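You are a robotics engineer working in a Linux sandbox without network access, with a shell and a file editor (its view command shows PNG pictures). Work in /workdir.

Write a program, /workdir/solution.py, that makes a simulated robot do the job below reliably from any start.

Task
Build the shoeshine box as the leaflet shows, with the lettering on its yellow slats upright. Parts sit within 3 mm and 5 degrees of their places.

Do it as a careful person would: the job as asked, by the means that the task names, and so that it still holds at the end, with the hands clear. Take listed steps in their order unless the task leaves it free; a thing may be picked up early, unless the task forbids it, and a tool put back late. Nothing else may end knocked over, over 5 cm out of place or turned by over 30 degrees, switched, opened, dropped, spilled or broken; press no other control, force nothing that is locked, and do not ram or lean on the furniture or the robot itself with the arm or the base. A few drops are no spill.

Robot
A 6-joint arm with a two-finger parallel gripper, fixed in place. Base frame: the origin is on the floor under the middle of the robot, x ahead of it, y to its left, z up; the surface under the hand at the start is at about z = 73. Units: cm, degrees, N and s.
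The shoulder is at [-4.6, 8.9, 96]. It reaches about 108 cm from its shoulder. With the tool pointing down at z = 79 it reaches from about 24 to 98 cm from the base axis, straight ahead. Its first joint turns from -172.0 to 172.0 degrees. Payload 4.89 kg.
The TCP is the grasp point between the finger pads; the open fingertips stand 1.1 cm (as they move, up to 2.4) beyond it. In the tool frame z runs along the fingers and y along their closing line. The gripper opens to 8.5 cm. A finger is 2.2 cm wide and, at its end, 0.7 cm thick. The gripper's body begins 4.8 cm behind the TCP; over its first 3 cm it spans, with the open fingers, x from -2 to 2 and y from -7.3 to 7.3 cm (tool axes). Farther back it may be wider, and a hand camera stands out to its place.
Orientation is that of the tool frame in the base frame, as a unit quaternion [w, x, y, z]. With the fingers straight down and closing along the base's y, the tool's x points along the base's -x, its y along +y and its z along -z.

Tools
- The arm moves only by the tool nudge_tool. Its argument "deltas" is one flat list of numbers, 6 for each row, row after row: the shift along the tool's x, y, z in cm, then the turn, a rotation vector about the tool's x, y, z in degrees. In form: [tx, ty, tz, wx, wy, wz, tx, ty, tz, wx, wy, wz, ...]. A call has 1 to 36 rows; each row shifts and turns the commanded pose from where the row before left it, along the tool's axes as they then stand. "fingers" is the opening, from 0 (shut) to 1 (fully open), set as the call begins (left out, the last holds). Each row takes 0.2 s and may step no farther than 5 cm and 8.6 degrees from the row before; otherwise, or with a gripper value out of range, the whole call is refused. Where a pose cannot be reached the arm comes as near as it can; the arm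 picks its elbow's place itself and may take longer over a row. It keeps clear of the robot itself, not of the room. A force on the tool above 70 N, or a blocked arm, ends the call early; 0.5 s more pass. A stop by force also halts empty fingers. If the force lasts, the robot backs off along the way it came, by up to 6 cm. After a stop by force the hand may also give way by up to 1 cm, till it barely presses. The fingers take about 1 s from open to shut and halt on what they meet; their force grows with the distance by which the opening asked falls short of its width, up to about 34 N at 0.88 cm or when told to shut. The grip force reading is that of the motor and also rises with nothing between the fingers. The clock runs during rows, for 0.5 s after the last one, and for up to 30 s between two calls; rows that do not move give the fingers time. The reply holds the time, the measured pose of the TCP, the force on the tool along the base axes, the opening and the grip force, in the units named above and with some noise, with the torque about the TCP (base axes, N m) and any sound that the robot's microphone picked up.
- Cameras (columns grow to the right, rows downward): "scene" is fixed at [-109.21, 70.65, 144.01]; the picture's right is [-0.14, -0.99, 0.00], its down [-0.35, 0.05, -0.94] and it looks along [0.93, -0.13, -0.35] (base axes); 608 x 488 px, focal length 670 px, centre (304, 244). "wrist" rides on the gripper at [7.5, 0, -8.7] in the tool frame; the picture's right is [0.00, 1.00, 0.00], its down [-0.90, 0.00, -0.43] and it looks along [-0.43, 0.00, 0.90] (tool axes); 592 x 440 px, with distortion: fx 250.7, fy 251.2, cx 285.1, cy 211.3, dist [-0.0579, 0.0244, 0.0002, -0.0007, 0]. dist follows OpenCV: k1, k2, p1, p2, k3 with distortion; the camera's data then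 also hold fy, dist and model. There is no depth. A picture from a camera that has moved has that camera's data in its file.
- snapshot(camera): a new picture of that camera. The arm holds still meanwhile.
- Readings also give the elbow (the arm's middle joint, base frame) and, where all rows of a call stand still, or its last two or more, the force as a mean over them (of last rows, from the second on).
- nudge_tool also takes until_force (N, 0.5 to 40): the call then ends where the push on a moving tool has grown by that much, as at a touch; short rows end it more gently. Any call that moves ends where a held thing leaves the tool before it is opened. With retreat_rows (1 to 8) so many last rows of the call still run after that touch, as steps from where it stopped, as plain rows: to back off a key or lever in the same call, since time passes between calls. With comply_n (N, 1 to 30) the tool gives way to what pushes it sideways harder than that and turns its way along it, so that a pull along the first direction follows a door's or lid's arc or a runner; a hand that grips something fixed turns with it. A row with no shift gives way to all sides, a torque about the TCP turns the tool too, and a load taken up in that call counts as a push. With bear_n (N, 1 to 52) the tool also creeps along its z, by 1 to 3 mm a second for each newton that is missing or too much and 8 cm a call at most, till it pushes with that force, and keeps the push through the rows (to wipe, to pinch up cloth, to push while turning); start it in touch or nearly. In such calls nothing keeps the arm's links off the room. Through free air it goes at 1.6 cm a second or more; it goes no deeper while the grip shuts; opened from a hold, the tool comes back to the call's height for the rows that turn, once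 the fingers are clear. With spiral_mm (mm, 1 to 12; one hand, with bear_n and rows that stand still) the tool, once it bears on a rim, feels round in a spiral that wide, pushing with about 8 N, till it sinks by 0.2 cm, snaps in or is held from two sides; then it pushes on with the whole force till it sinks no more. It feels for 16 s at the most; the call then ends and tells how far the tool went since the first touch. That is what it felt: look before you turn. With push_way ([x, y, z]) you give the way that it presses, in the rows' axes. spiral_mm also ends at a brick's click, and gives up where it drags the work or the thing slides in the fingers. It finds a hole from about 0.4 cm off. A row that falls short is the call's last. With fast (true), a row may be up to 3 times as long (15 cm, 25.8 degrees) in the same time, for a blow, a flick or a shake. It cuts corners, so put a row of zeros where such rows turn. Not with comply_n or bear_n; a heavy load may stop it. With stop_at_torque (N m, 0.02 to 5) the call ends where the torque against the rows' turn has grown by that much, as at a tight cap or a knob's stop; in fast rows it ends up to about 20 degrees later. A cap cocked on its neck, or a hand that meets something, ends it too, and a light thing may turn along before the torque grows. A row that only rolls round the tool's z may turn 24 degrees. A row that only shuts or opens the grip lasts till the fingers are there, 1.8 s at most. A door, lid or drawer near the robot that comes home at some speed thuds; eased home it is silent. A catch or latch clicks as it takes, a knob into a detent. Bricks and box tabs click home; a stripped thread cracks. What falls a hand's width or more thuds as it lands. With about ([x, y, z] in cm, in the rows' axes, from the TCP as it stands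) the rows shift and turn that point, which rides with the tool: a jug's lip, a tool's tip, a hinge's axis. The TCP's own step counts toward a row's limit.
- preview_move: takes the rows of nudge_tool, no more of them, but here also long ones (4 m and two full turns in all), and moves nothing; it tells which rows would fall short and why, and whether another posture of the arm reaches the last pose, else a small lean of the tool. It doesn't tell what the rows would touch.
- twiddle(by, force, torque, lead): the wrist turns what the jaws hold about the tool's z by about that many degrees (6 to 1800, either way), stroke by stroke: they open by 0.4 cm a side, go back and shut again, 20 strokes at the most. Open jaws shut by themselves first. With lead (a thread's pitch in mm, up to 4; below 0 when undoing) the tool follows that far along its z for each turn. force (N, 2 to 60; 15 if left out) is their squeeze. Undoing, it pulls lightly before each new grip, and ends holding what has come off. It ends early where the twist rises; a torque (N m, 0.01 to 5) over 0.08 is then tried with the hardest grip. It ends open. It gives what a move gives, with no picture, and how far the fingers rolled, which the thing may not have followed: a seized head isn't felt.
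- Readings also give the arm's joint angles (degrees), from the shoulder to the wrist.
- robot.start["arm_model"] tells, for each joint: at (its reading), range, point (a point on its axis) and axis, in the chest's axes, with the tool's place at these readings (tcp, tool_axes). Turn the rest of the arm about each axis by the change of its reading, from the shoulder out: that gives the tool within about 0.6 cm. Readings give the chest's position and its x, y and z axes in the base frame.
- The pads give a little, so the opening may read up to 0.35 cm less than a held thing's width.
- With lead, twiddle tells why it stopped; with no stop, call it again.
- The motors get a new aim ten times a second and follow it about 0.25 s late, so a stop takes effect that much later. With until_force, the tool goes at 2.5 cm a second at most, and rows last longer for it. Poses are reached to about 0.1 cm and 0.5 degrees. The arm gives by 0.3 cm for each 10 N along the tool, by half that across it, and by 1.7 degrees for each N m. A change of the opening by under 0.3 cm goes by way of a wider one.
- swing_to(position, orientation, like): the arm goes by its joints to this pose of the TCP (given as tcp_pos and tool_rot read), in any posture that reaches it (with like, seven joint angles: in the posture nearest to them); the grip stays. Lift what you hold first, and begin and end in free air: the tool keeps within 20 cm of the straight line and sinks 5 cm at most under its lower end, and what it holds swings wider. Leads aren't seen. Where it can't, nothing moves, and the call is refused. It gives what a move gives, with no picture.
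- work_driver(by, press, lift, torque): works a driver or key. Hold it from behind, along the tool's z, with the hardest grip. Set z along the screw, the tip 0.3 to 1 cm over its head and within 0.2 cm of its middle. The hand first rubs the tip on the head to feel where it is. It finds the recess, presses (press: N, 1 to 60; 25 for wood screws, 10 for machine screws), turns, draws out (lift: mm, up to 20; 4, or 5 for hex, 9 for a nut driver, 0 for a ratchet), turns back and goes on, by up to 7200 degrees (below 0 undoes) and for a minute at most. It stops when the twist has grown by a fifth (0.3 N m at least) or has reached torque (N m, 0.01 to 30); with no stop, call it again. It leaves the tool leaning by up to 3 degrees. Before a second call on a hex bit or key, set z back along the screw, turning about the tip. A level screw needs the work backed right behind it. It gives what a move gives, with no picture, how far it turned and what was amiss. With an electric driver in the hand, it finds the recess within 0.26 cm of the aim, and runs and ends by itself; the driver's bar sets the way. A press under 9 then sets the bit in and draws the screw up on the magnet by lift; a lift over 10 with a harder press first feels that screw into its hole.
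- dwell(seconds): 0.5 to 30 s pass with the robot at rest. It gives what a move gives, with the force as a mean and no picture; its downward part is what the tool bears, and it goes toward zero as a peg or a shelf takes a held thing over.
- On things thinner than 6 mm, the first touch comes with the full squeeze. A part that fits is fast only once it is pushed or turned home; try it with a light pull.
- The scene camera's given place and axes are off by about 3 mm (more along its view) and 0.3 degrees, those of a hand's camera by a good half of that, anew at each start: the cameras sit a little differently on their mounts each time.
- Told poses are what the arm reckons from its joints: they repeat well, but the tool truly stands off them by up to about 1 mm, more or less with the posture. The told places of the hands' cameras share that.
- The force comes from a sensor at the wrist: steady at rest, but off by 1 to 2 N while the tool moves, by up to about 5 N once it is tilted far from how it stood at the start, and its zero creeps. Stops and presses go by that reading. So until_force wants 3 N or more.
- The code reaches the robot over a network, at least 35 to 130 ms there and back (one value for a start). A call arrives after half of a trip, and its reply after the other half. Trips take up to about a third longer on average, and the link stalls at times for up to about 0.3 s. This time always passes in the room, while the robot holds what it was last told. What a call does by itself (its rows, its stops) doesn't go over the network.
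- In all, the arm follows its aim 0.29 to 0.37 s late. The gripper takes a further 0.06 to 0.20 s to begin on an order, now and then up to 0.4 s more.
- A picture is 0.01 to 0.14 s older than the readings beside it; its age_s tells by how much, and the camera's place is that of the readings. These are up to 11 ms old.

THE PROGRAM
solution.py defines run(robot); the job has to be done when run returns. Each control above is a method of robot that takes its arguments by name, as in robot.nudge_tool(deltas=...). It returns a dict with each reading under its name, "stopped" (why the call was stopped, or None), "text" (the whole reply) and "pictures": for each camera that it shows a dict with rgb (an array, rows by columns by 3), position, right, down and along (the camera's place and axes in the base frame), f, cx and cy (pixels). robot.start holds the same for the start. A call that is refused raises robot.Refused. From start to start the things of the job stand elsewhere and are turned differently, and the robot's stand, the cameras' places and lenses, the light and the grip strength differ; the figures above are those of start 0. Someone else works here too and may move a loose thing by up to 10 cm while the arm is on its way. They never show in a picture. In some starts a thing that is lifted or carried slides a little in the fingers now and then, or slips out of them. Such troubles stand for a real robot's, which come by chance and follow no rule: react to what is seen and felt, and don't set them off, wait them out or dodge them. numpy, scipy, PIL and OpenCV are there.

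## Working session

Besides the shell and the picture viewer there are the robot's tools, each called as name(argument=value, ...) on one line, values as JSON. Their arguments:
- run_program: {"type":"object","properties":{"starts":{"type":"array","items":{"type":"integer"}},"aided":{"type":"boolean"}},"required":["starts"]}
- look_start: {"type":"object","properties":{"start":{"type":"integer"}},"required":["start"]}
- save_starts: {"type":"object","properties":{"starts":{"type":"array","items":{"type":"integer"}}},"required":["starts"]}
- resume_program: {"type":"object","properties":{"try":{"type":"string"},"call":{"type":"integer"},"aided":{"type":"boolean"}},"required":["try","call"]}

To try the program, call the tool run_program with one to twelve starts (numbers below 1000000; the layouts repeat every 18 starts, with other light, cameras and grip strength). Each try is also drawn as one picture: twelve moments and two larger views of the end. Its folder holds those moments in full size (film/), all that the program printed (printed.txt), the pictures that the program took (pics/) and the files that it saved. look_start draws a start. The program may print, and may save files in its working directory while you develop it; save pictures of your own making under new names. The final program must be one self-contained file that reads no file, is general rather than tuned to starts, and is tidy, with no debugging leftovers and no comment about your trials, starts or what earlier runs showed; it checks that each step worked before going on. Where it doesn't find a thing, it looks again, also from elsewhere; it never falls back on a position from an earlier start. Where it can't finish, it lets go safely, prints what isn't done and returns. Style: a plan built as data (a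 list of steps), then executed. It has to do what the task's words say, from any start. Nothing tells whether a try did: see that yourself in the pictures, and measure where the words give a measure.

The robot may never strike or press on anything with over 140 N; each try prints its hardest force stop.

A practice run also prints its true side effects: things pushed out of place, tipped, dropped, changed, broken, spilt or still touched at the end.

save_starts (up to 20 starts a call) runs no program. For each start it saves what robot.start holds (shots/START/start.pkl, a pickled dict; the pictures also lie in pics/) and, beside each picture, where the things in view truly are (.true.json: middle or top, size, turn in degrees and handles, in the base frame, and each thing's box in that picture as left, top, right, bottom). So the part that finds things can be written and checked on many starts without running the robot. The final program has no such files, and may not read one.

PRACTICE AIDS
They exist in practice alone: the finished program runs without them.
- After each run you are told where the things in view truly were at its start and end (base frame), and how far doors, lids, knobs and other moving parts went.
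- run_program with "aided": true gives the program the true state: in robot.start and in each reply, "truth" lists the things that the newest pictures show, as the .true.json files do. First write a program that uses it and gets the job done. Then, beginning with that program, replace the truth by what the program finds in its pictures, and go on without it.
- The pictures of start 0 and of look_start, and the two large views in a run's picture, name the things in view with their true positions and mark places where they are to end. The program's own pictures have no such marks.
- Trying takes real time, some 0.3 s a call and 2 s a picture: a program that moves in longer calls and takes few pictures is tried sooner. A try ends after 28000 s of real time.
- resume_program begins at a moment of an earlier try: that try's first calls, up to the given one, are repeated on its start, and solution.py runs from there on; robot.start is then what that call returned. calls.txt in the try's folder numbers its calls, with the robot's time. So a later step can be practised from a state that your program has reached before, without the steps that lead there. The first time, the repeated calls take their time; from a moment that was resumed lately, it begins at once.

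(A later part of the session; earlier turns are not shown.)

View /workdir/v/show.png

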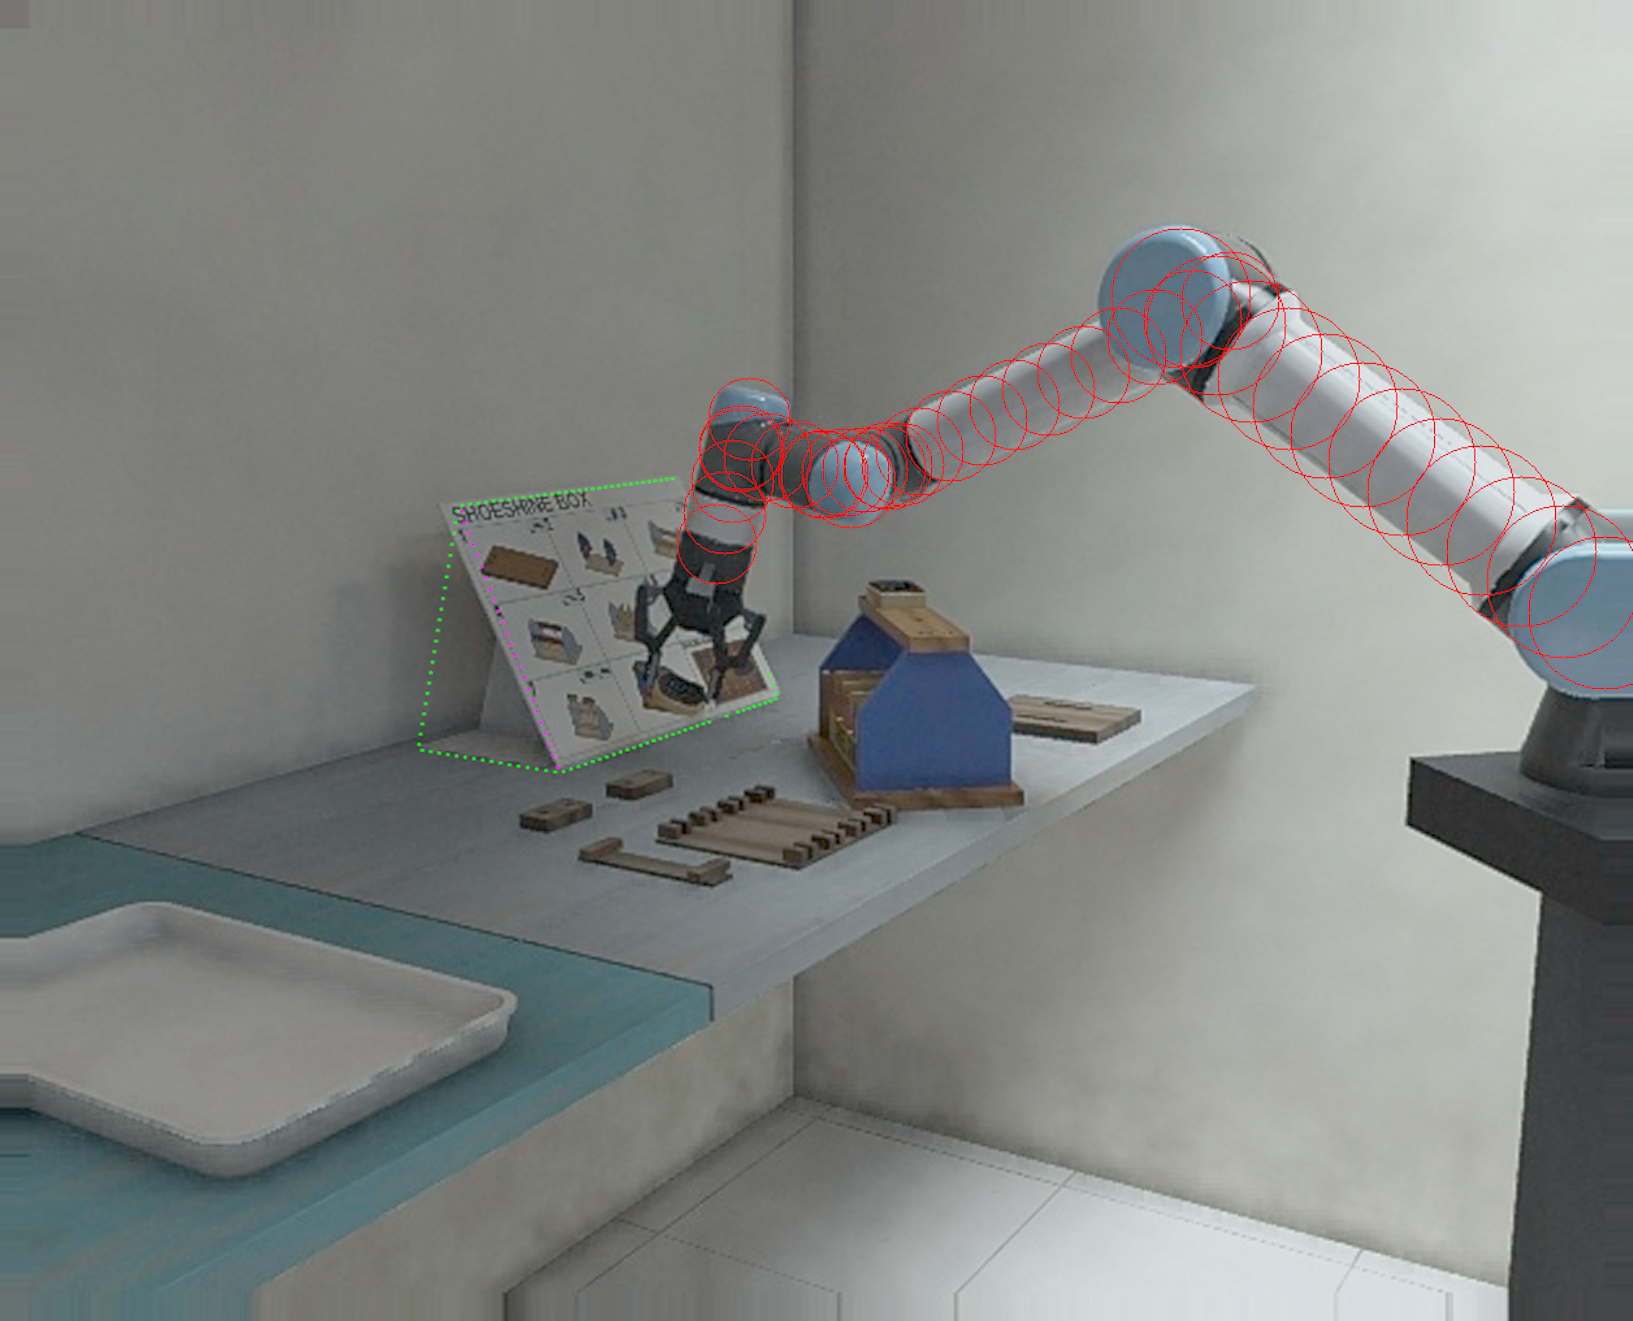

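```bash
cd /workdir && wc -l src/*.py && cat src/a_base.py src/b_shapes.py
```

```text
   100 src/a_base.py
   202 src/b_shapes.py
   400 src/c_vision.py
   181 src/d_scene.py
   141 src/e_arm.py
   271 src/f_room.py
   362 src/g_plan.py
   105 src/h_hand.py
   262 src/i_eyes.py
   265 src/j_work.py
  2289 total
"""Builds the shoeshine box of the leaflet. Lengths are in cm, poses are 4 x 4 matrices."""
import copy
import functools
import itertools
from dataclasses import dataclass, replace

import cv2
import numpy as np
from numpy.linalg import inv
from scipy import ndimage
from scipy.spatial import ConvexHull
from scipy.spatial.transform import Rotation

TABLE = 73.0
LOW, HIGH, CELL = np.array([-30.0, -15.0]), np.array([110.0, 110.0]), 0.5  # the mapped area and its grain
X, Y, Z = np.eye(3)


class Trouble(Exception):
    """An action did not work out."""


def note(*words):
    print(*words, flush=True)


# ---------------------------------------------------------------- poses

def pose(position=(0, 0, 0), rotation=None):
    T = np.eye(4)
    T[:3, 3] = position
    if rotation is not None:
        T[:3, :3] = rotation
    return T


def matrix(rotvec):
    return cv2.Rodrigues(np.array(rotvec, float))[0]


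def rotvec(R):
    return Rotation.from_matrix(R[:3, :3]).as_rotvec()


def shift(x=0.0, y=0.0, z=0.0):
    return pose((x, y, z))


def turn(axis, degrees):
    return pose(rotation=matrix(np.asarray(axis) * np.radians(degrees)))


def apply(T, points):
    return np.asarray(points) @ T[:3, :3].T + T[:3, 3]


def raised(T, height):
    return shift(z=height) @ T


def unit(v):
    return v / (np.linalg.norm(v, axis=-1, keepdims=True) + 1e-12)


def wrap(degrees):
    return (degrees + 180.0) % 360.0 - 180.0


def heading(v):
    return float(np.degrees(np.arctan2(v[1], v[0])))


def gap(A, B):
    """Distance and angle between two poses."""
    return np.linalg.norm(A[:3, 3] - B[:3, 3]), np.degrees(np.linalg.norm(rotvec(inv(A) @ B)))


def lean_and_yaw(R):
    """Splits a rotation into a lean (rotation vector) that follows a turn about the vertical."""
    axis = np.cross(Z, R[:3, 2])
    lean = unit(axis) * np.arctan2(np.linalg.norm(axis), R[2, 2])
    return lean, heading(matrix(-lean) @ R[:3, 0])


def tilt(T):
    """Angle between a pose's z axis and the vertical, either way up."""
    return float(np.degrees(np.arccos(min(1.0, abs(T[2, 2])))))


def slant(tool):
    """How far the fingers point away from straight down."""
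    return float(np.degrees(np.arccos(np.clip(-tool[2, 2], -1, 1))))


DOWN = turn(Y, 180)


def hand_pose(position, yaw, lean=(0, 0, 0)):
    """Fingers down, with the hand camera looking toward the heading yaw."""
    return pose(position, matrix(lean)) @ turn(Z, yaw) @ DOWN


# ---------------------------------------------------------------- shapes

class Shape:
    """A union of convex solids, each given as (corners, colour), sampled along its edges and faces."""

    def __init__(self, name, solids, circles=(), flips=(), spacing=0.4):
        self.name = name
        self.flips = [np.eye(4)] + [turn(axis, 180) for axis in flips]
        self.hulls = [ConvexHull(np.array(corners, float)) for corners, _ in solids]
        self.colours = [colour for _, colour in solids]
        self.solids = [hull.points[hull.vertices] for hull in self.hulls]
        planes = [np.unique(hull.equations.round(5), axis=0) for hull in self.hulls]
        most = max(map(len, planes))
        self.planes = np.array([np.resize(p, (most, 4)) for p in planes], np.float32)
        self.corners = np.vstack(self.solids)
        self.middle, self.half = (self.corners.min(0) + self.corners.max(0)) / 2, np.ptp(self.corners, axis=0) / 2
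        self.radius = np.linalg.norm(self.corners - self.middle, axis=1).max()
        self.sample_edges(circles, spacing)
        self.sample_faces(1.5 * spacing)
        points = np.vstack([self.corners, self.edge, self.skin[::3]])
        self.probes = points[np.unique(np.floor(points / (1.3 * spacing)), axis=0, return_index=True)[1]]
        self.probes = np.unique(np.vstack([self.corners, self.probes]), axis=0)

    def distance(self, points):
        """How far points lie outside the shape; below zero inside."""
        points = np.asarray(points, np.float32)
        return (self.planes[..., :3] @ points.T + self.planes[..., 3:]).max(1).min(0)

    def upmost(self, T):
        """Of the poses that look the same as this one, the one that is most nearly upright."""
        return max((T @ flip for flip in self.flips), key=lambda T: round(T[2, 2], 1))

    def nearest(self, points, limit):
        """The least distance of any of the points, up to a limit."""
        points = points[(np.abs(points - self.middle) < self.half + limit).all(1)]
        return min(limit, self.distance(points).min()) if len(points) else limit

    def hit(self, origin, rays):
        """For each ray, the multiple of its length at which it enters the shape."""
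        result = np.full(len(rays), np.inf)
        near = np.linalg.norm(np.cross(unit(rays), self.middle - origin), axis=1) < self.radius
        if near.any():
            rate = self.planes[..., :3] @ rays[near].T.astype(np.float32)
            rate[np.abs(rate) < 1e-7] = 1e-7
            t = -(self.planes[..., :3] @ origin.astype(np.float32) + self.planes[..., 3])[..., None] / rate
            enter, leave = np.where(rate < 0, t, -np.inf).max(1), np.where(rate > 0, t, np.inf).min(1)
            result[near] = np.where((enter < leave) & (enter > 0), enter, np.inf).min(0)
        return result

    def sample_edges(self, circles, spacing):
        rows = []
        for hull, colour in zip(self.hulls, self.colours):
            for i, face in enumerate(hull.simplices):
                for k, j in enumerate(hull.neighbors[i]):
                    n1, n2 = hull.equations[i, :3], hull.equations[j, :3]
                    if i < j and n1 @ n2 < 0.999:
                        a, b = hull.points[np.delete(face, k)]
                        count = int(round(np.linalg.norm(b - a) / spacing))
                        rows += [[*a + (b - a) * (s + 0.5) / count, *unit(b - a), *n1, *n2, colour]
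                                 for s in range(count)]
        rows = np.array(rows)
        point, n1, n2 = rows[:, :3], rows[:, 6:9], rows[:, 9:12]
        bare = [self.distance(point + 0.03 * a - 0.01 * unit(b - a * (a * b).sum(1)[:, None])) > 0
                for a, b in ((n1, n2), (n2, n1))]
        rows = [*rows[bare[0] & bare[1]]]
        for centre, radius, up in circles:
            for angle in np.arange(12) * np.pi / 6:
                out = np.array([np.cos(angle), np.sin(angle), 0])
                rows.append([*centre + radius * out, *np.cross(Z, out), *up * Z, *-out, self.colours[0]])
        rows = np.array(rows)
        self.edge, self.edge_way = rows[:, :3], rows[:, 3:6]
        self.edge_normals, self.edge_colour = rows[:, 6:12].reshape(-1, 2, 3), rows[:, 12].astype(int)

    def sample_faces(self, spacing):
        rows, rng = [], np.random.default_rng(0)
        for hull, colour in zip(self.hulls, self.colours):
            for face, plane in zip(hull.simplices, hull.equations):
                a, b, c = hull.points[face]
                count = np.linalg.norm(np.cross(b - a, c - a)) / 2 / spacing ** 2
                rows += [[*p, *plane[:3], colour]
                         for p in rng.dirichlet([1, 1, 1], int(count + rng.random())) @ [a, b, c]]
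        rows = np.array(rows)
        rows = rng.permutation(rows[self.distance(rows[:, :3] + 0.03 * rows[:, 3:6]) > 0])
        self.skin, self.skin_normal, self.skin_colour = rows[:, :3], rows[:, 3:6], rows[:, 6].astype(int)


def block(xs, ys, zs):
    return np.array(list(itertools.product(xs, ys, zs)), float)


def both(half):
    return -half, half


def either(*values):
    return tuple(sign * value for value in values for sign in (1, -1)[:1 + bool(value)])


def mirrored(outline):
    return list(outline) + [(a, -b) for a, b in outline]


def slab(outline, zs):
    return [(x, y, z) for x, y in outline for z in zs]


def bevelled(xs, ys, root, tip, bevel=0.13, length=0.2):
    """A block that narrows at its tip."""
    inset = np.array([bevel, -bevel])
    neck = tip - np.sign(tip - root) * length
    return np.vstack([block(xs, ys, (root, neck)), block(xs + inset, ys + inset, [tip])])


def slotted_board(half_x, half_y, half_z, half_slot):
    zs = both(half_z)
    solids = [block(both(SLOT_X - 0.65), both(half_slot), zs)]
    for s in (-1, 1):
        solids.append(block(both(half_x), (s * half_slot, s * half_y), zs))
        solids.append(block((s * (SLOT_X + 0.65), s * half_x), both(half_slot), zs))
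    return [(solid, BROWN) for solid in solids]


def end_panel():
    gable = [(x, s * y, z) for x in both(0.6) for s in (-1, 1) for y, z in ((7.4, 0), (7.4, 7.5), (2.8, 13.5))]
    ribs = [bevelled((0.6, 1.4), (y - 0.45, y + 0.45), 0, 7.3) for y in (-6.95, -5.15, 5.15, 6.95)]
    tenons = [bevelled(both(0.6), both(3.0), 0, -1.3), bevelled(both(0.6), both(1.5), 13.5, 14.8, 0.18, 0.28)]
    return [(gable, BLUE)] + [(solid, TAN) for solid in tenons + ribs]


def notched_slat():
    teeth = [(-10.35, -5.35), (-4.65, -0.35), (0.35, 4.65), (5.35, 10.35)]
    bar = bevelled(both(10.35), both(0.4), 0.55, -1.75)
    return [(bar, RED)] + [(bevelled(xs, both(0.4), 0.55, 1.75), RED) for xs in teeth]


def tread(outline, height, pegs):
    outline = np.array(mirrored(outline))
    rubber = outline * (1 - 0.24 / outline.max(0))
    ring = [(np.cos(a), np.sin(a)) for a in np.arange(8) * np.pi / 4]
    peg = np.array(slab(0.4 * np.array(ring), (0, -0.85)) + slab(0.27 * np.array(ring), [-1.1]))
    solids = [(slab(outline, (0, height)), TAN), (slab(rubber, (height, height + 0.3)), DARK)]
    return solids + [(peg + x * X, TAN) for x in pegs]


BLUE, RED, YELLOW, BROWN, TAN, PAPER, DARK = range(7)
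SLOT_X, GROOVE_Y, NOTCH_X, HOLES_X = 11.0, 6.05, 5.0, (4.0, 7.6)

FLOOR = Shape("floor board", slotted_board(13.5, 8.2, 0.8, 3.05), flips=(Z,))
PANEL = Shape("end panel", end_panel())
SLAT = Shape("yellow slat", [(bevelled(both(10.35), both(0.4), 1.75, -1.75), YELLOW)], flips=(Z,))
NOTCHED = Shape("notched slat", notched_slat(), flips=(Z,))
DIVIDER = Shape("divider", [(bevelled(both(0.3), both(5.4), 5.85, 0, 0.1, 0.15), TAN),
                            (block(both(0.3), both(6.9), (5.85, 8.2)), TAN)], flips=(Z,))
TOP = Shape("top board", slotted_board(12.8, 2.8, 0.7, 1.55), flips=(X, Y, Z),
            circles=[(np.array([s * x, 0, 0.7 * up]), 0.45, up) for x in HOLES_X for s in (-1, 1) for up in (-1, 1)])
SOLE = Shape("sole tread", tread([(-5.35, 1.9), (-5.05, 2.25), (-0.35, 2.85), (3.6, 2.25), (4.5, 1.85),
                                  (5.15, 1.1), (5.35, 0.4)], 1.0, (-2.6, 1.0)), spacing=0.25)
HEEL = Shape("heel tread", tread([(-3.7, 1.3), (-3.5, 1.95), (-3.0, 2.4), (-2.3, 2.55), (3.35, 2.35),
                                  (3.7, 2.0)], 1.6, (-0.9, 2.7)), spacing=0.25)
LEAFLET = Shape("leaflet", [([(x, y, z) for x in both(21.0) for y, z in ((0, 0), (12.3, 26.5), (19.3, 0))], PAPER)],
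                spacing=1.2)
LETTERING = ("  ######  ###  ###   ######  ######       ######  ###  ###  ##  ###  ###  ###### ",
             " ###  ##  ###  ###  ###  ##  ###         ###  ##  ###  ###  ##  #### ###  ###    ",
             "  ###     ########  ##   ##  ###          ####    ########  ##  ########  ###    ",
             "    ###   ########  ##   ##  #####          ####  ########  ##  ########  #####  ",
             "     #### ###  ###  ##   ##  ###              ### ###  ###  ##  ########  ###    ",
             " ###  ### ###  ###  ###  ##  ###         ###  ### ###  ###  ##  ### ####  ###    ",
             "  ######  ###  ###   #####   ######       ######  ###  ###  ##  ###  ###  ###### ")


def fingertip(width):
    """How far the fingertips stand beyond the TCP at this opening."""
    return -3.27 + np.sqrt(5.715 ** 2 - (width / 2 - 0.48) ** 2)


def hand_shape(width):
    """The gripper at an opening, with its camera, in the tool frame."""
    return hand_at(round(min(max(float(width), 0.0), 8.5), 1))


@functools.cache
def hand_at(width):
    def link(half_x, *joints):
        return [(x, y + 0.6 * dy, z + 0.6 * dz) for x in both(half_x) for y, z in joints
                for dy, dz in ((1, 0), (0.7, 0.7), (0, 1), (-0.7, 0.7), (-1, 0), (0, -1), (0.7, -0.7))]

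    tip, w = fingertip(width), width / 2
    elbow = 5.6 + 0.9 * np.sqrt(width / 8.5), -6.3 - 2.3 * width / 8.5
    finger = [block(both(1.1), (w, w + 0.65), (tip - 3.75, tip)),
              block(both(0.8), (w + 0.6, w + 1.3), (tip - 4.0, tip - 0.65)),
              link(1.35, (w + 0.75, tip - 4.3), (w + 2.4, tip - 4.9)),
              link(1.95, (w + 0.75, tip - 4.9), (1.27, -7.5)),
              link(1.35, (w + 2.4, tip - 4.9), elbow, (3.5, -9.5))]
    ring = [(3.8 * np.cos(a), 3.8 * np.sin(a)) for a in np.arange(12) * np.pi / 6]
    solids = [np.multiply(solid, (1, s, 1)) for s in both(1) for solid in finger]
    solids += [np.vstack([block(both(1.5), both(2.2), [-4.85]), block(both(1.5), both(4.2), (-8.2, -10.2))]),
               slab(ring, (-10.2, -19.0)), block((-5.5, -3.3), both(1.3), (-12.0, -8.2)),
               [(x, y, z) for y in both(1.3) for x, z in ((6.35, -9.4), (8.75, -8.3), (9.75, -10.5), (7.4, -11.6))],
               [(x, y, z) for y in both(0.6) for x, z in ((3.7, -12.6), (3.7, -11.6), (6.8, -10.3), (7.2, -11.1))]]
    return Shape("hand", [(solid, DARK) for solid in solids], spacing=0.8)
```

```bash
cd /workdir && cat src/e_arm.py src/f_room.py
```

```text
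# ---------------------------------------------------------------- the arm

class Arm:
    """Moves the tool by rows and keeps the newest readings."""

    def __init__(self, robot):
        self.robot = robot
        model = robot.start["arm_model"]
        self.used = [i for i, axis in enumerate(model["axis"]) if np.any(axis)]
        chest = pose(robot.start["chest position"], np.transpose(robot.start["chest axes"]))
        self.axes = unit(np.array(model["axis"])[self.used] @ chest[:3, :3].T)
        self.pivots = apply(chest, np.array(model["point"])[self.used])
        self.zero = np.radians(model["at"])[self.used]
        self.limits = np.radians(model["range"])[self.used]
        tool = Rotation.from_matrix(np.transpose(model["tool_axes"])).as_matrix()
        self.home = chest @ pose(model["tcp"], tool)
        self.base = self.pivots[0, :2]
        wrist = self.pivots[4] + self.axes[4] * ((self.pivots[5] - self.pivots[4]) @ self.axes[4])
        self.wrist, self.side = apply(inv(self.home), wrist), (wrist - self.pivots[0]) @ self.axes[1]
        self.balls = self.link_balls(wrist)
        self.read(robot.start)
        self.aim, self.stop = self.tool.copy(), ""

    def read(self, reply):
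        w, x, y, z = reply["tool_rot"]
        self.reply = reply
        self.tool = pose(reply["tcp_pos"], Rotation.from_quat([x, y, z, w]).as_matrix())
        self.joints = np.radians(reply["joint angles"])[self.used]
        self.width = reply["gripper_width"]
        self.force = np.array(reply.get("mean force", reply["force"]), float)

    def link_balls(self, third):
        """Balls that fill the arm's links, as (link, middle, radius)."""
        _, shoulder, elbow, first, second, flange = self.pivots
        side = self.axes[1] * ((shoulder - elbow) @ self.axes[1])
        rods = [(1, shoulder, elbow + side, 6.0), (2, elbow, first, 4.6),
                (2, first - 3 * unit(second - first), second, 4.4), (4, second - 3 * unit(third - second), third, 4.4),
                (4, third - 3 * unit(flange - third), flange, 4.2)]
        return [(link, np.linspace(a, b, int(np.linalg.norm(b - a) / 4) + 2), radius) for link, a, b, radius in rods]

    def chain(self, joints):
        """The pose that each link has moved by, from the shoulder out."""
        links, T = [], np.eye(4)
        for axis, pivot, angle in zip(self.axes, self.pivots, joints - self.zero):
            R = matrix(axis * angle)
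            T = T @ pose(pivot - R @ pivot, R)
            links.append(T)
        return links

    def solve(self, T):
        """The joint angles that put the tool at a pose in the arm's usual posture, or None."""
        swing, roll = self.swing(T) - self.swing(self.home), self.polar(T)[6] - self.polar(self.home)[6]
        joints = self.zero + np.radians([swing, 0, 0, 0, 0, swing - roll])
        for _ in range(14):
            links = np.array(self.chain(joints))
            reached = links[-1] @ self.home
            miss = np.r_[T[:3, 3] - reached[:3, 3], 30 * cv2.Rodrigues(T[:3, :3] @ reached[:3, :3].T)[0].ravel()]
            if np.abs(miss).max() < 0.05:
                joints[5] = np.radians(wrap(np.degrees(joints[5])))
                low, high = np.degrees([joints - self.limits[:, 0], self.limits[:, 1] - joints])
                return joints if (low > [3, 3, 10, 3, 190, 3]).all() and (high > [3, 3, 7, 3, 12, 3]).all() else None
            axes = np.einsum("nij,nj->ni", links[:, :3, :3], self.axes)
            pivots = np.einsum("nij,nj->ni", links[:, :3, :3], self.pivots) + links[:, :3, 3]
            rates = np.c_[np.cross(axes, reached[:3, 3] - pivots), 30 * axes].T
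            step = np.linalg.solve(rates.T @ rates + 0.5 * np.eye(6), rates.T @ miss)
            joints = joints + step / max(1.0, np.abs(step).max() / 0.5)
        return None

    def body(self, joints):
        """The middles and radii of the balls that fill the arm."""
        links = self.chain(joints)
        return (np.vstack([apply(links[link], middles) for link, middles, _ in self.balls]),
                np.concatenate([np.full(len(middles), radius) for _, middles, radius in self.balls]))

    def swing(self, T):
        """The first joint's angle for a tool pose."""
        offset = apply(T, self.wrist)[:2] - self.base
        return heading(offset) - np.degrees(np.arcsin(min(1.0, self.side / np.linalg.norm(offset))))

    def polar(self, T):
        """Bearing, radius, height, lean and roll of a tool pose; the roll stays off the wrist's stop."""
        offset = T[:2, 3] - self.base
        lean, yaw = lean_and_yaw(T @ DOWN)
        swing = self.swing(T)
        return np.r_[heading(offset), np.linalg.norm(offset), T[2, 3], lean, wrap(yaw - swing) + swing]

    def from_polar(self, state):
        bearing, radius, height = np.radians(state[0]), state[1], state[2]
        xy = self.base + radius * np.array([np.cos(bearing), np.sin(bearing)])
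        return hand_pose([*xy, height], state[6], state[3:6])

    def arc(self, A, B):
        """Poses from A to B that go round the robot's base."""
        a, b = self.polar(A), self.polar(B)
        length = np.hypot(np.radians(b[0] - a[0]) * max(a[1], b[1]), np.linalg.norm((b - a)[1:3]))
        angle = np.hypot(b[6] - a[6], np.degrees(np.linalg.norm((b - a)[3:6])))
        n = int(max(length / 3.5, angle / 7.0)) + 1
        return [self.from_polar(a + (b - a) * k / n) for k in range(1, n + 1)]

    @staticmethod
    def line(A, B, step=3.0):
        distance, angle = gap(A, B)
        n = int(max(distance / step, angle / (2.0 * step))) + 1
        way, spin = B[:3, 3] - A[:3, 3], rotvec(inv(A) @ B)
        return [pose(A[:3, 3] + way * k / n, A[:3, :3] @ matrix(spin * k / n)) for k in range(1, n + 1)]

    def follow(self, path, **options):
        """Runs through the poses; tells whether the last one was reached without a stop."""
        self.stop = ""
        for first in range(0, len(path), 36):
            poses = [self.aim] + path[first:first + 36]
            steps = [inv(here) @ there for here, there in zip(poses, poses[1:])]
            rows = [float(value) for step in steps for value in (*step[:3, 3], *np.degrees(rotvec(step)))]
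            try:
                self.read(self.robot.nudge_tool(deltas=rows, **options))
            except self.robot.Refused as refusal:
                raise Trouble(f"a move was refused: {refusal}") from refusal
            self.aim, self.stop = poses[-1], self.reply["stopped"] or ""
            distance, angle = gap(self.tool, self.aim)
            if "row's line" in self.stop:
                poses = [T for here, there in zip(poses, poses[1:]) for T in self.line(here, there, 0.04)]
                self.aim = min(poses, key=lambda T: np.dot(gap(T, self.tool), (1.0, 0.02)))
                return False
            if self.stop or distance > 3.0 or angle > 8.0:
                self.aim = self.tool.copy()
                return False
        return True

    def rest(self, rows=3, **options):
        return self.follow([self.aim] * rows, **options)

    def trim(self):
        """In free air, takes out what a stop has left between the pose asked for and the pose reached."""
        for _ in range(2):
            goal, (distance, angle) = self.aim, gap(self.tool, self.aim)
            if distance < 0.17 and angle < 0.55:
                break
            self.aim = pose(self.tool[:3, 3], (self.tool if angle >= 0.55 else goal)[:3, :3])
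            self.follow(self.line(self.aim, goal) + [goal])


# ---------------------------------------------------------------- grips

@dataclass
class Pinch:
    """A way to take a shape: the closing line, the way in, where the fingertips go, the width there,
    how far the pads then reach over the part, the variations that are allowed,
    and the hinge of a part that is to swing upright between the pads."""
    closing: np.ndarray
    way: np.ndarray
    tips: tuple
    width: float
    bite: float
    offsets: tuple = (0,)
    pitches: tuple = (0, 12, -12, 24, -24)
    depths: tuple = (0,)
    rolls: tuple = (0,)
    gaps: tuple = (1.0, 0.6, 0.35)
    hinge: tuple = None


@dataclass(eq=False)
class Grip:
    """The hand's pose in a part's frame, and the part's pose in the tool frame once it is lifted."""
    hand: np.ndarray
    hold: np.ndarray
    width: float
    opening: float
    bite: float
    cost: float
    swings: bool


def tread_pinches(width, height, widest, between_pegs, offsets):
    tilting = dict(pitches=either(0, 12, 24, 36, 48), depths=(0, 0.25, 0.45), rolls=either(0, 8, 18, 30))
    return ([Pinch(Y, -Z, (widest, 0, 0.2), width, height - 0.2, offsets, **tilting),
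             Pinch(Y, Z, (widest, 0, height + 0.1), width, height + 0.1, offsets, **tilting)]
            + [Pinch(Y, s * X, (widest + 0.4 * s, 0, height / 2), width, 3.0, pitches=either(0, 15, 30, 45))
               for s in both(1)]
            + [Pinch(Z, s * Y, (between_pegs, 0, height / 2 + 0.15), height + 0.3, 2.4, depths=(0, 0.7, 1.3),
                     rolls=either(0, 15, 30)) for s in both(1)])


WIDE = 2.0  # a part that is pinched over more than this does not line up with the pads by itself
SLAT_PINCHES = ([Pinch(Y, s * Z, (0, 0, 0.5 * s), 0.8, 2.25, (2, -2, 3.2, 1, 4.5, -4.5, 6.5, -6.5, 8.8, -8.8),
                       depths=(0, 0.55, 1.0, 1.5), rolls=either(0, 15)) for s in both(1)]
                + [Pinch(Z, s * Y, (0, 0.25 * s, 0), 3.5, 0.65, either(1.5, 4, 6.5, 8.3, 9.3, 10.1), either(0, 12),
                         (0, 0.15), either(0, 8, 18, 30), (0.6, 0.35)) for s in both(1)])
PINCHES = {
    PANEL: [Pinch(X, -Z, (0, 0, 11.3), 1.2, 3.5, pitches=either(0, 12, 24, 36), depths=(0, 0.8))]
    + [Pinch(Y, s * X, (0.5 * s, 0, 14.78), 3.0, 1.1, pitches=either(0, 12, 24), depths=(0, 0.15), rolls=either(0, 8),
             hinge=(-0.05 * s, 0, 14.15)) for s in both(1)],
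    SLAT: SLAT_PINCHES,
    NOTCHED: SLAT_PINCHES,
    DIVIDER: [Pinch(X, -Z, (0, 0, 5.8), 0.6, 2.4, either(0, 1.5, 2.5, 3.3, 5.5), either(0, 12, 24, 36, 55), (0, 0.7),
                    either(0, 15, 30)),
              Pinch(X, Z, (0, 0, 2.4), 0.6, 2.4, either(0, 3.3), either(0, 24, 45), (0, 0.7), either(0, 15, 30))]
    + [Pinch(X, s * Y, (0, -3.2 * s, 4.1), 0.6, 2.2, either(0, 2.8), either(0, 24, 45), (0, 0.7), either(0, 15, 30))
       for s in both(1)]
    + [Pinch(Z, s * X, (0.6 * s, y, 7.025), 2.35, 0.9, pitches=either(0, 15, 30), depths=(0, 0.25, 0.42),
             rolls=either(0, 8, 18)) for s in both(1) for y in both(6.8)],
    TOP: [Pinch(Y, -Z, (0, 0, -1.1), 5.6, 1.8, either(0, 2.2, 4.5, 7, 9.5), depths=(0, 0.6, 1.0),
                rolls=either(0, 8, 18, 30))]
    + [Pinch(Z, s * Y, (0, -0.3 * s, 0), 1.4, 2.5, either(0, 4.5, 9), depths=(0, 1.0), rolls=either(0, 15, 30))
       for s in both(1)],
    SOLE: tread_pinches(5.7, 1.0, -0.35, -0.65, (0,)),
    HEEL: tread_pinches(5.0, 1.6, 0.0, 0.9, either(0, 1))
    + [Pinch(X, s * Z, (0, 0, 0.9 + 0.7 * s), 7.4, 1.4, pitches=either(0, 12, 24, 36, 48), gaps=(0.55,))
       for s in both(1)],
}


@functools.cache
def all_grips(shape):
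    """The grips that a shape's pinches allow. An offset is counted away from the hand camera."""
    grips = []
    for pinch in PINCHES[shape]:
        for side, (i, offset), pitch, (j, depth), roll, (k, room) in itertools.product(
                both(1), enumerate(pinch.offsets), pinch.pitches, enumerate(pinch.depths), pinch.rolls,
                enumerate(pinch.gaps)):
            axes = np.transpose([np.cross(side * pinch.closing, pinch.way), side * pinch.closing, pinch.way])
            tips = pose(pinch.tips, axes) @ shift(x=offset, z=-depth - 1.1 * abs(np.sin(np.radians(pitch))))
            back, skew = turn(Y, pitch) @ shift(z=-fingertip(pinch.width)), abs(np.sin(np.radians(roll)))
            wide = pinch.width > WIDE
            stays_askew = wide and abs(roll) > 10
            hand = tips @ turn(X, roll) @ shift(z=stays_askew * pinch.width / 2 * skew) @ back
            cost = 0.3 * i + abs(pitch) / 10 + 0.8 * j + k + 2 * stays_askew + abs(roll) / (8 if wide else 2)
            lifted = hand if stays_askew else tips @ back
            if pinch.hinge:
                swing = pose(pinch.hinge) @ turn(np.cross(Z, pinch.way), 90) @ inv(pose(pinch.hinge))
                lifted = swing @ tips @ shift(z=-fingertip(pinch.width))
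            opening = min(8.5, pinch.width + 2 * room + 2 * pinch.bite * skew)
            grips.append(Grip(hand, inv(lifted), pinch.width, opening, pinch.bite - depth, cost, bool(pinch.hinge)))
    return grips


@functools.cache
def tip_corners(width, opening):
    """The corners of the fingertips, shut on a width and at an opening, in the tool frame."""
    return np.vstack([block(both(1.1), either(w / 2, w / 2 + 0.65), [fingertip(w)]) for w in (width, opening)])


@functools.cache
def grip_table(shape):
    """For all grips of a shape, in its frame: the corners of the fingertips, the way in and the cost."""
    grips = all_grips(shape)
    return (np.array([apply(grip.hand, tip_corners(grip.width, grip.opening)) for grip in grips]),
            np.array([grip.hand[:3, 2] for grip in grips]), np.array([grip.cost for grip in grips]))


def above_table(tool, grip):
    """A tool pose, raised as far as the fingertips need to stay off the table."""
    return raised(tool, max(0.0, TABLE + 0.1 - apply(tool, tip_corners(grip.width, grip.opening))[:, 2].min()))


# ---------------------------------------------------------------- the room

def separation(a, b, limit):
    """The least distance between two things, up to a limit; below zero where they meet."""
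    if np.linalg.norm(a.middle - b.middle) > a.shape.radius + b.shape.radius + limit:
        return limit
    between = inv(b.T) @ a.T
    least = b.shape.nearest(apply(between, a.shape.probes), limit)
    if least < limit:
        least = min(least, a.shape.nearest(apply(inv(between), b.shape.probes), limit))
    return least


def cells(points):
    """Columns and rows of points in a map of the table."""
    return np.clip(np.rint((points[..., :2] - LOW) / CELL), 0, (HIGH - LOW) / CELL).astype(np.int32)


def covered(outlines, border=0.0):
    """A map of the table that marks the convex outlines."""
    grid = np.zeros(cells(HIGH)[::-1] + 1, np.uint8)
    for points in outlines:
        cv2.fillConvexPoly(grid, cv2.convexHull(cells(points)), 1)
    return ndimage.distance_transform_edt(1 - grid) * CELL <= border if grid.any() else grid > 0


def look_up(grid, points):
    index = cells(points)
    return grid[index[..., 1], index[..., 0]]


class Room:
    """What is known of the table, and where the arm, the hand and its load can go on it."""

    def __init__(self, arm):
        self.arm, self.leaflet, self.built = arm, Thing(LEAFLET), {}
        self.parts = [Thing(shape) for shape, (count, _) in STOCK.items() for _ in range(count)]
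        self.table = self.racks = covered([])
        self.indoors = ~self.table
        self.bumps, self.failed = [], []

    @property
    def things(self):
        return [thing for thing in self.parts + [self.leaflet] if not thing.lost]

    @property
    def floor(self):
        return next(part for part in self.parts if part.shape is FLOOR)

    @property
    def box(self):
        return [self.floor, *self.built.values()]

    @property
    def loose(self):
        box = self.box
        return [part for part in self.parts if part not in box and not part.lost]

    def imagined(self):
        """A copy in which things can be moved in thought."""
        room = copy.copy(self)
        room.parts = [copy.copy(part) for part in self.parts]
        room.built = {step: room.twin(self, part) for step, part in self.built.items()}
        return room

    def twin(self, other, part):
        """This room's counterpart of a part of another."""
        return self.parts[other.parts.index(part)]

    def install(self, step, part):
        part.T, part.lost, self.built[step] = self.floor.T @ step.seat, False, part

    def map_table(self, rack_spots):
        """The table reaches at least as far as the things on it, racks stand under most parts,
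        and there may be walls a little way beyond them."""
        self.table = covered([np.vstack([thing.corners for thing in self.things])], 2.0)
        front = block(self.arm.base[0] + np.array([0, 30]), self.arm.base[1] + np.array([0, 30]), [0])
        self.indoors = covered([np.vstack([front] + [thing.middle if thing.shape is LEAFLET else thing.corners
                                                     for thing in self.things])], 19.0)
        racked = [part.middle + 0.7 * (part.corners - part.middle) for part in self.loose
                  if part.shape not in (SLAT, NOTCHED) and tilt(part.T) < 18
                  and part.T[2, 3] > TABLE + 0.9 * (part.shape is TOP)]
        self.racks = covered([spot[None] for spot in rack_spots] + racked, 0.5)

    def clearance(self, without):
        """A map of how far it is to the next thing, rack or edge of the table."""
        taken = covered([thing.corners for thing in self.things if thing not in without])
        return ndimage.distance_transform_edt(self.table & ~self.racks & ~taken) * CELL

    def hand_fits(self, tool, width, margin, without=()):
        hand = Thing(hand_shape(width), tool)
        return (hand.corners[:, 2].min() > TABLE + 0.07 and look_up(self.indoors, hand.corners).all()
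                and all(separation(hand, thing, margin) >= margin for thing in self.things if thing not in without))

    def load_fits(self, shape, T, margin, without=()):
        load = Thing(shape, T)
        return (look_up(self.indoors, load.corners).all()
                and all(separation(load, thing, margin) >= margin for thing in self.things if thing not in without))

    def posture(self, tool, without=()):
        """Joint angles for a tool pose at which the arm's links are clear of everything, or None."""
        joints = self.arm.solve(tool)
        if joints is not None:
            middles, radii = self.arm.body(joints)
            if (middles[:, 2] - radii).min() > TABLE + 3 and all(
                    (thing.distance(middles) > radii + 1.0).all() for thing in self.things if thing not in without):
                return joints

    def passable(self, path, width, margin, held=None, hold=None, without=(), height=-1.0):
        """Whether the hand, with a held thing at a pose in the tool frame, can run along a path."""
        last, without = None, [held, *without]
        for tool in path:
            lowest = apply(tool @ hold, held.shape.corners)[:, 2].min() if held else tool[2, 3] - 2
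            if lowest < TABLE + height or not self.hand_fits(tool, width, margin, without):
                return False
            if held and not self.load_fits(held.shape, tool @ hold, 1.4 * margin, without):
                return False
            joints = self.posture(tool, without)
            if joints is None or (last is not None and np.abs(joints - last).max() > 1.0):
                return False
            last = joints
        return True

    def over(self, T, level):
        """The pose at a level above this one, drawn in toward the robot as far as its reach demands."""
        state = self.arm.polar(T)
        state[2] = max(level, state[2])
        for _ in range(20):
            if self.arm.solve(self.arm.from_polar(state)) is not None:
                break
            state[1] += 1.5 * np.sign(55 - state[1])
        return self.arm.from_polar(state)

    def route(self, A, B, widths, held=None, hold=None):
        """A clear path up from A and round the robot's base, and its last part down to B; each has its opening."""
        arm, (first, last) = self.arm, widths
        distance, angle = gap(A, B)
        if distance < 12 and angle < 30 and all(
                self.passable([A] + arm.line(A, B, 1.5), width, 0.8, held, hold, height=2.5) for width in widths):
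            return [], arm.line(A, B)
        movers = [Thing(hand_shape(first), A)] + ([Thing(held.shape, A @ hold)] if held else [])
        beside = [thing for thing in self.things if any(separation(mover, thing, 0.3) < 0.3 for mover in movers)]
        top = max(A[2, 3], B[2, 3])
        for inward, level in itertools.product((None, 55), top + np.arange(0, max(9, 121 - top), 3.0)):
            a, b = self.over(A, level), self.over(B, level)
            stops = [a, b]
            if inward:
                stops[1:1] = [arm.from_polar(np.r_[p[0], inward, p[2:]]) for p in map(arm.polar, stops)]
            across = [a] + [T for here, there in zip(stops, stops[1:]) for T in arm.arc(here, there)]
            up, down = arm.line(A, a), [b] + arm.line(b, B)
            if (self.passable(across, first, 2.2, held, hold, height=5.0)
                    and self.passable(up, first, 0.1, held, hold, beside)
                    and self.passable(down, last, 0.1, held, hold)):
                return up + across, down
        raise Trouble("there is no clear way")
```

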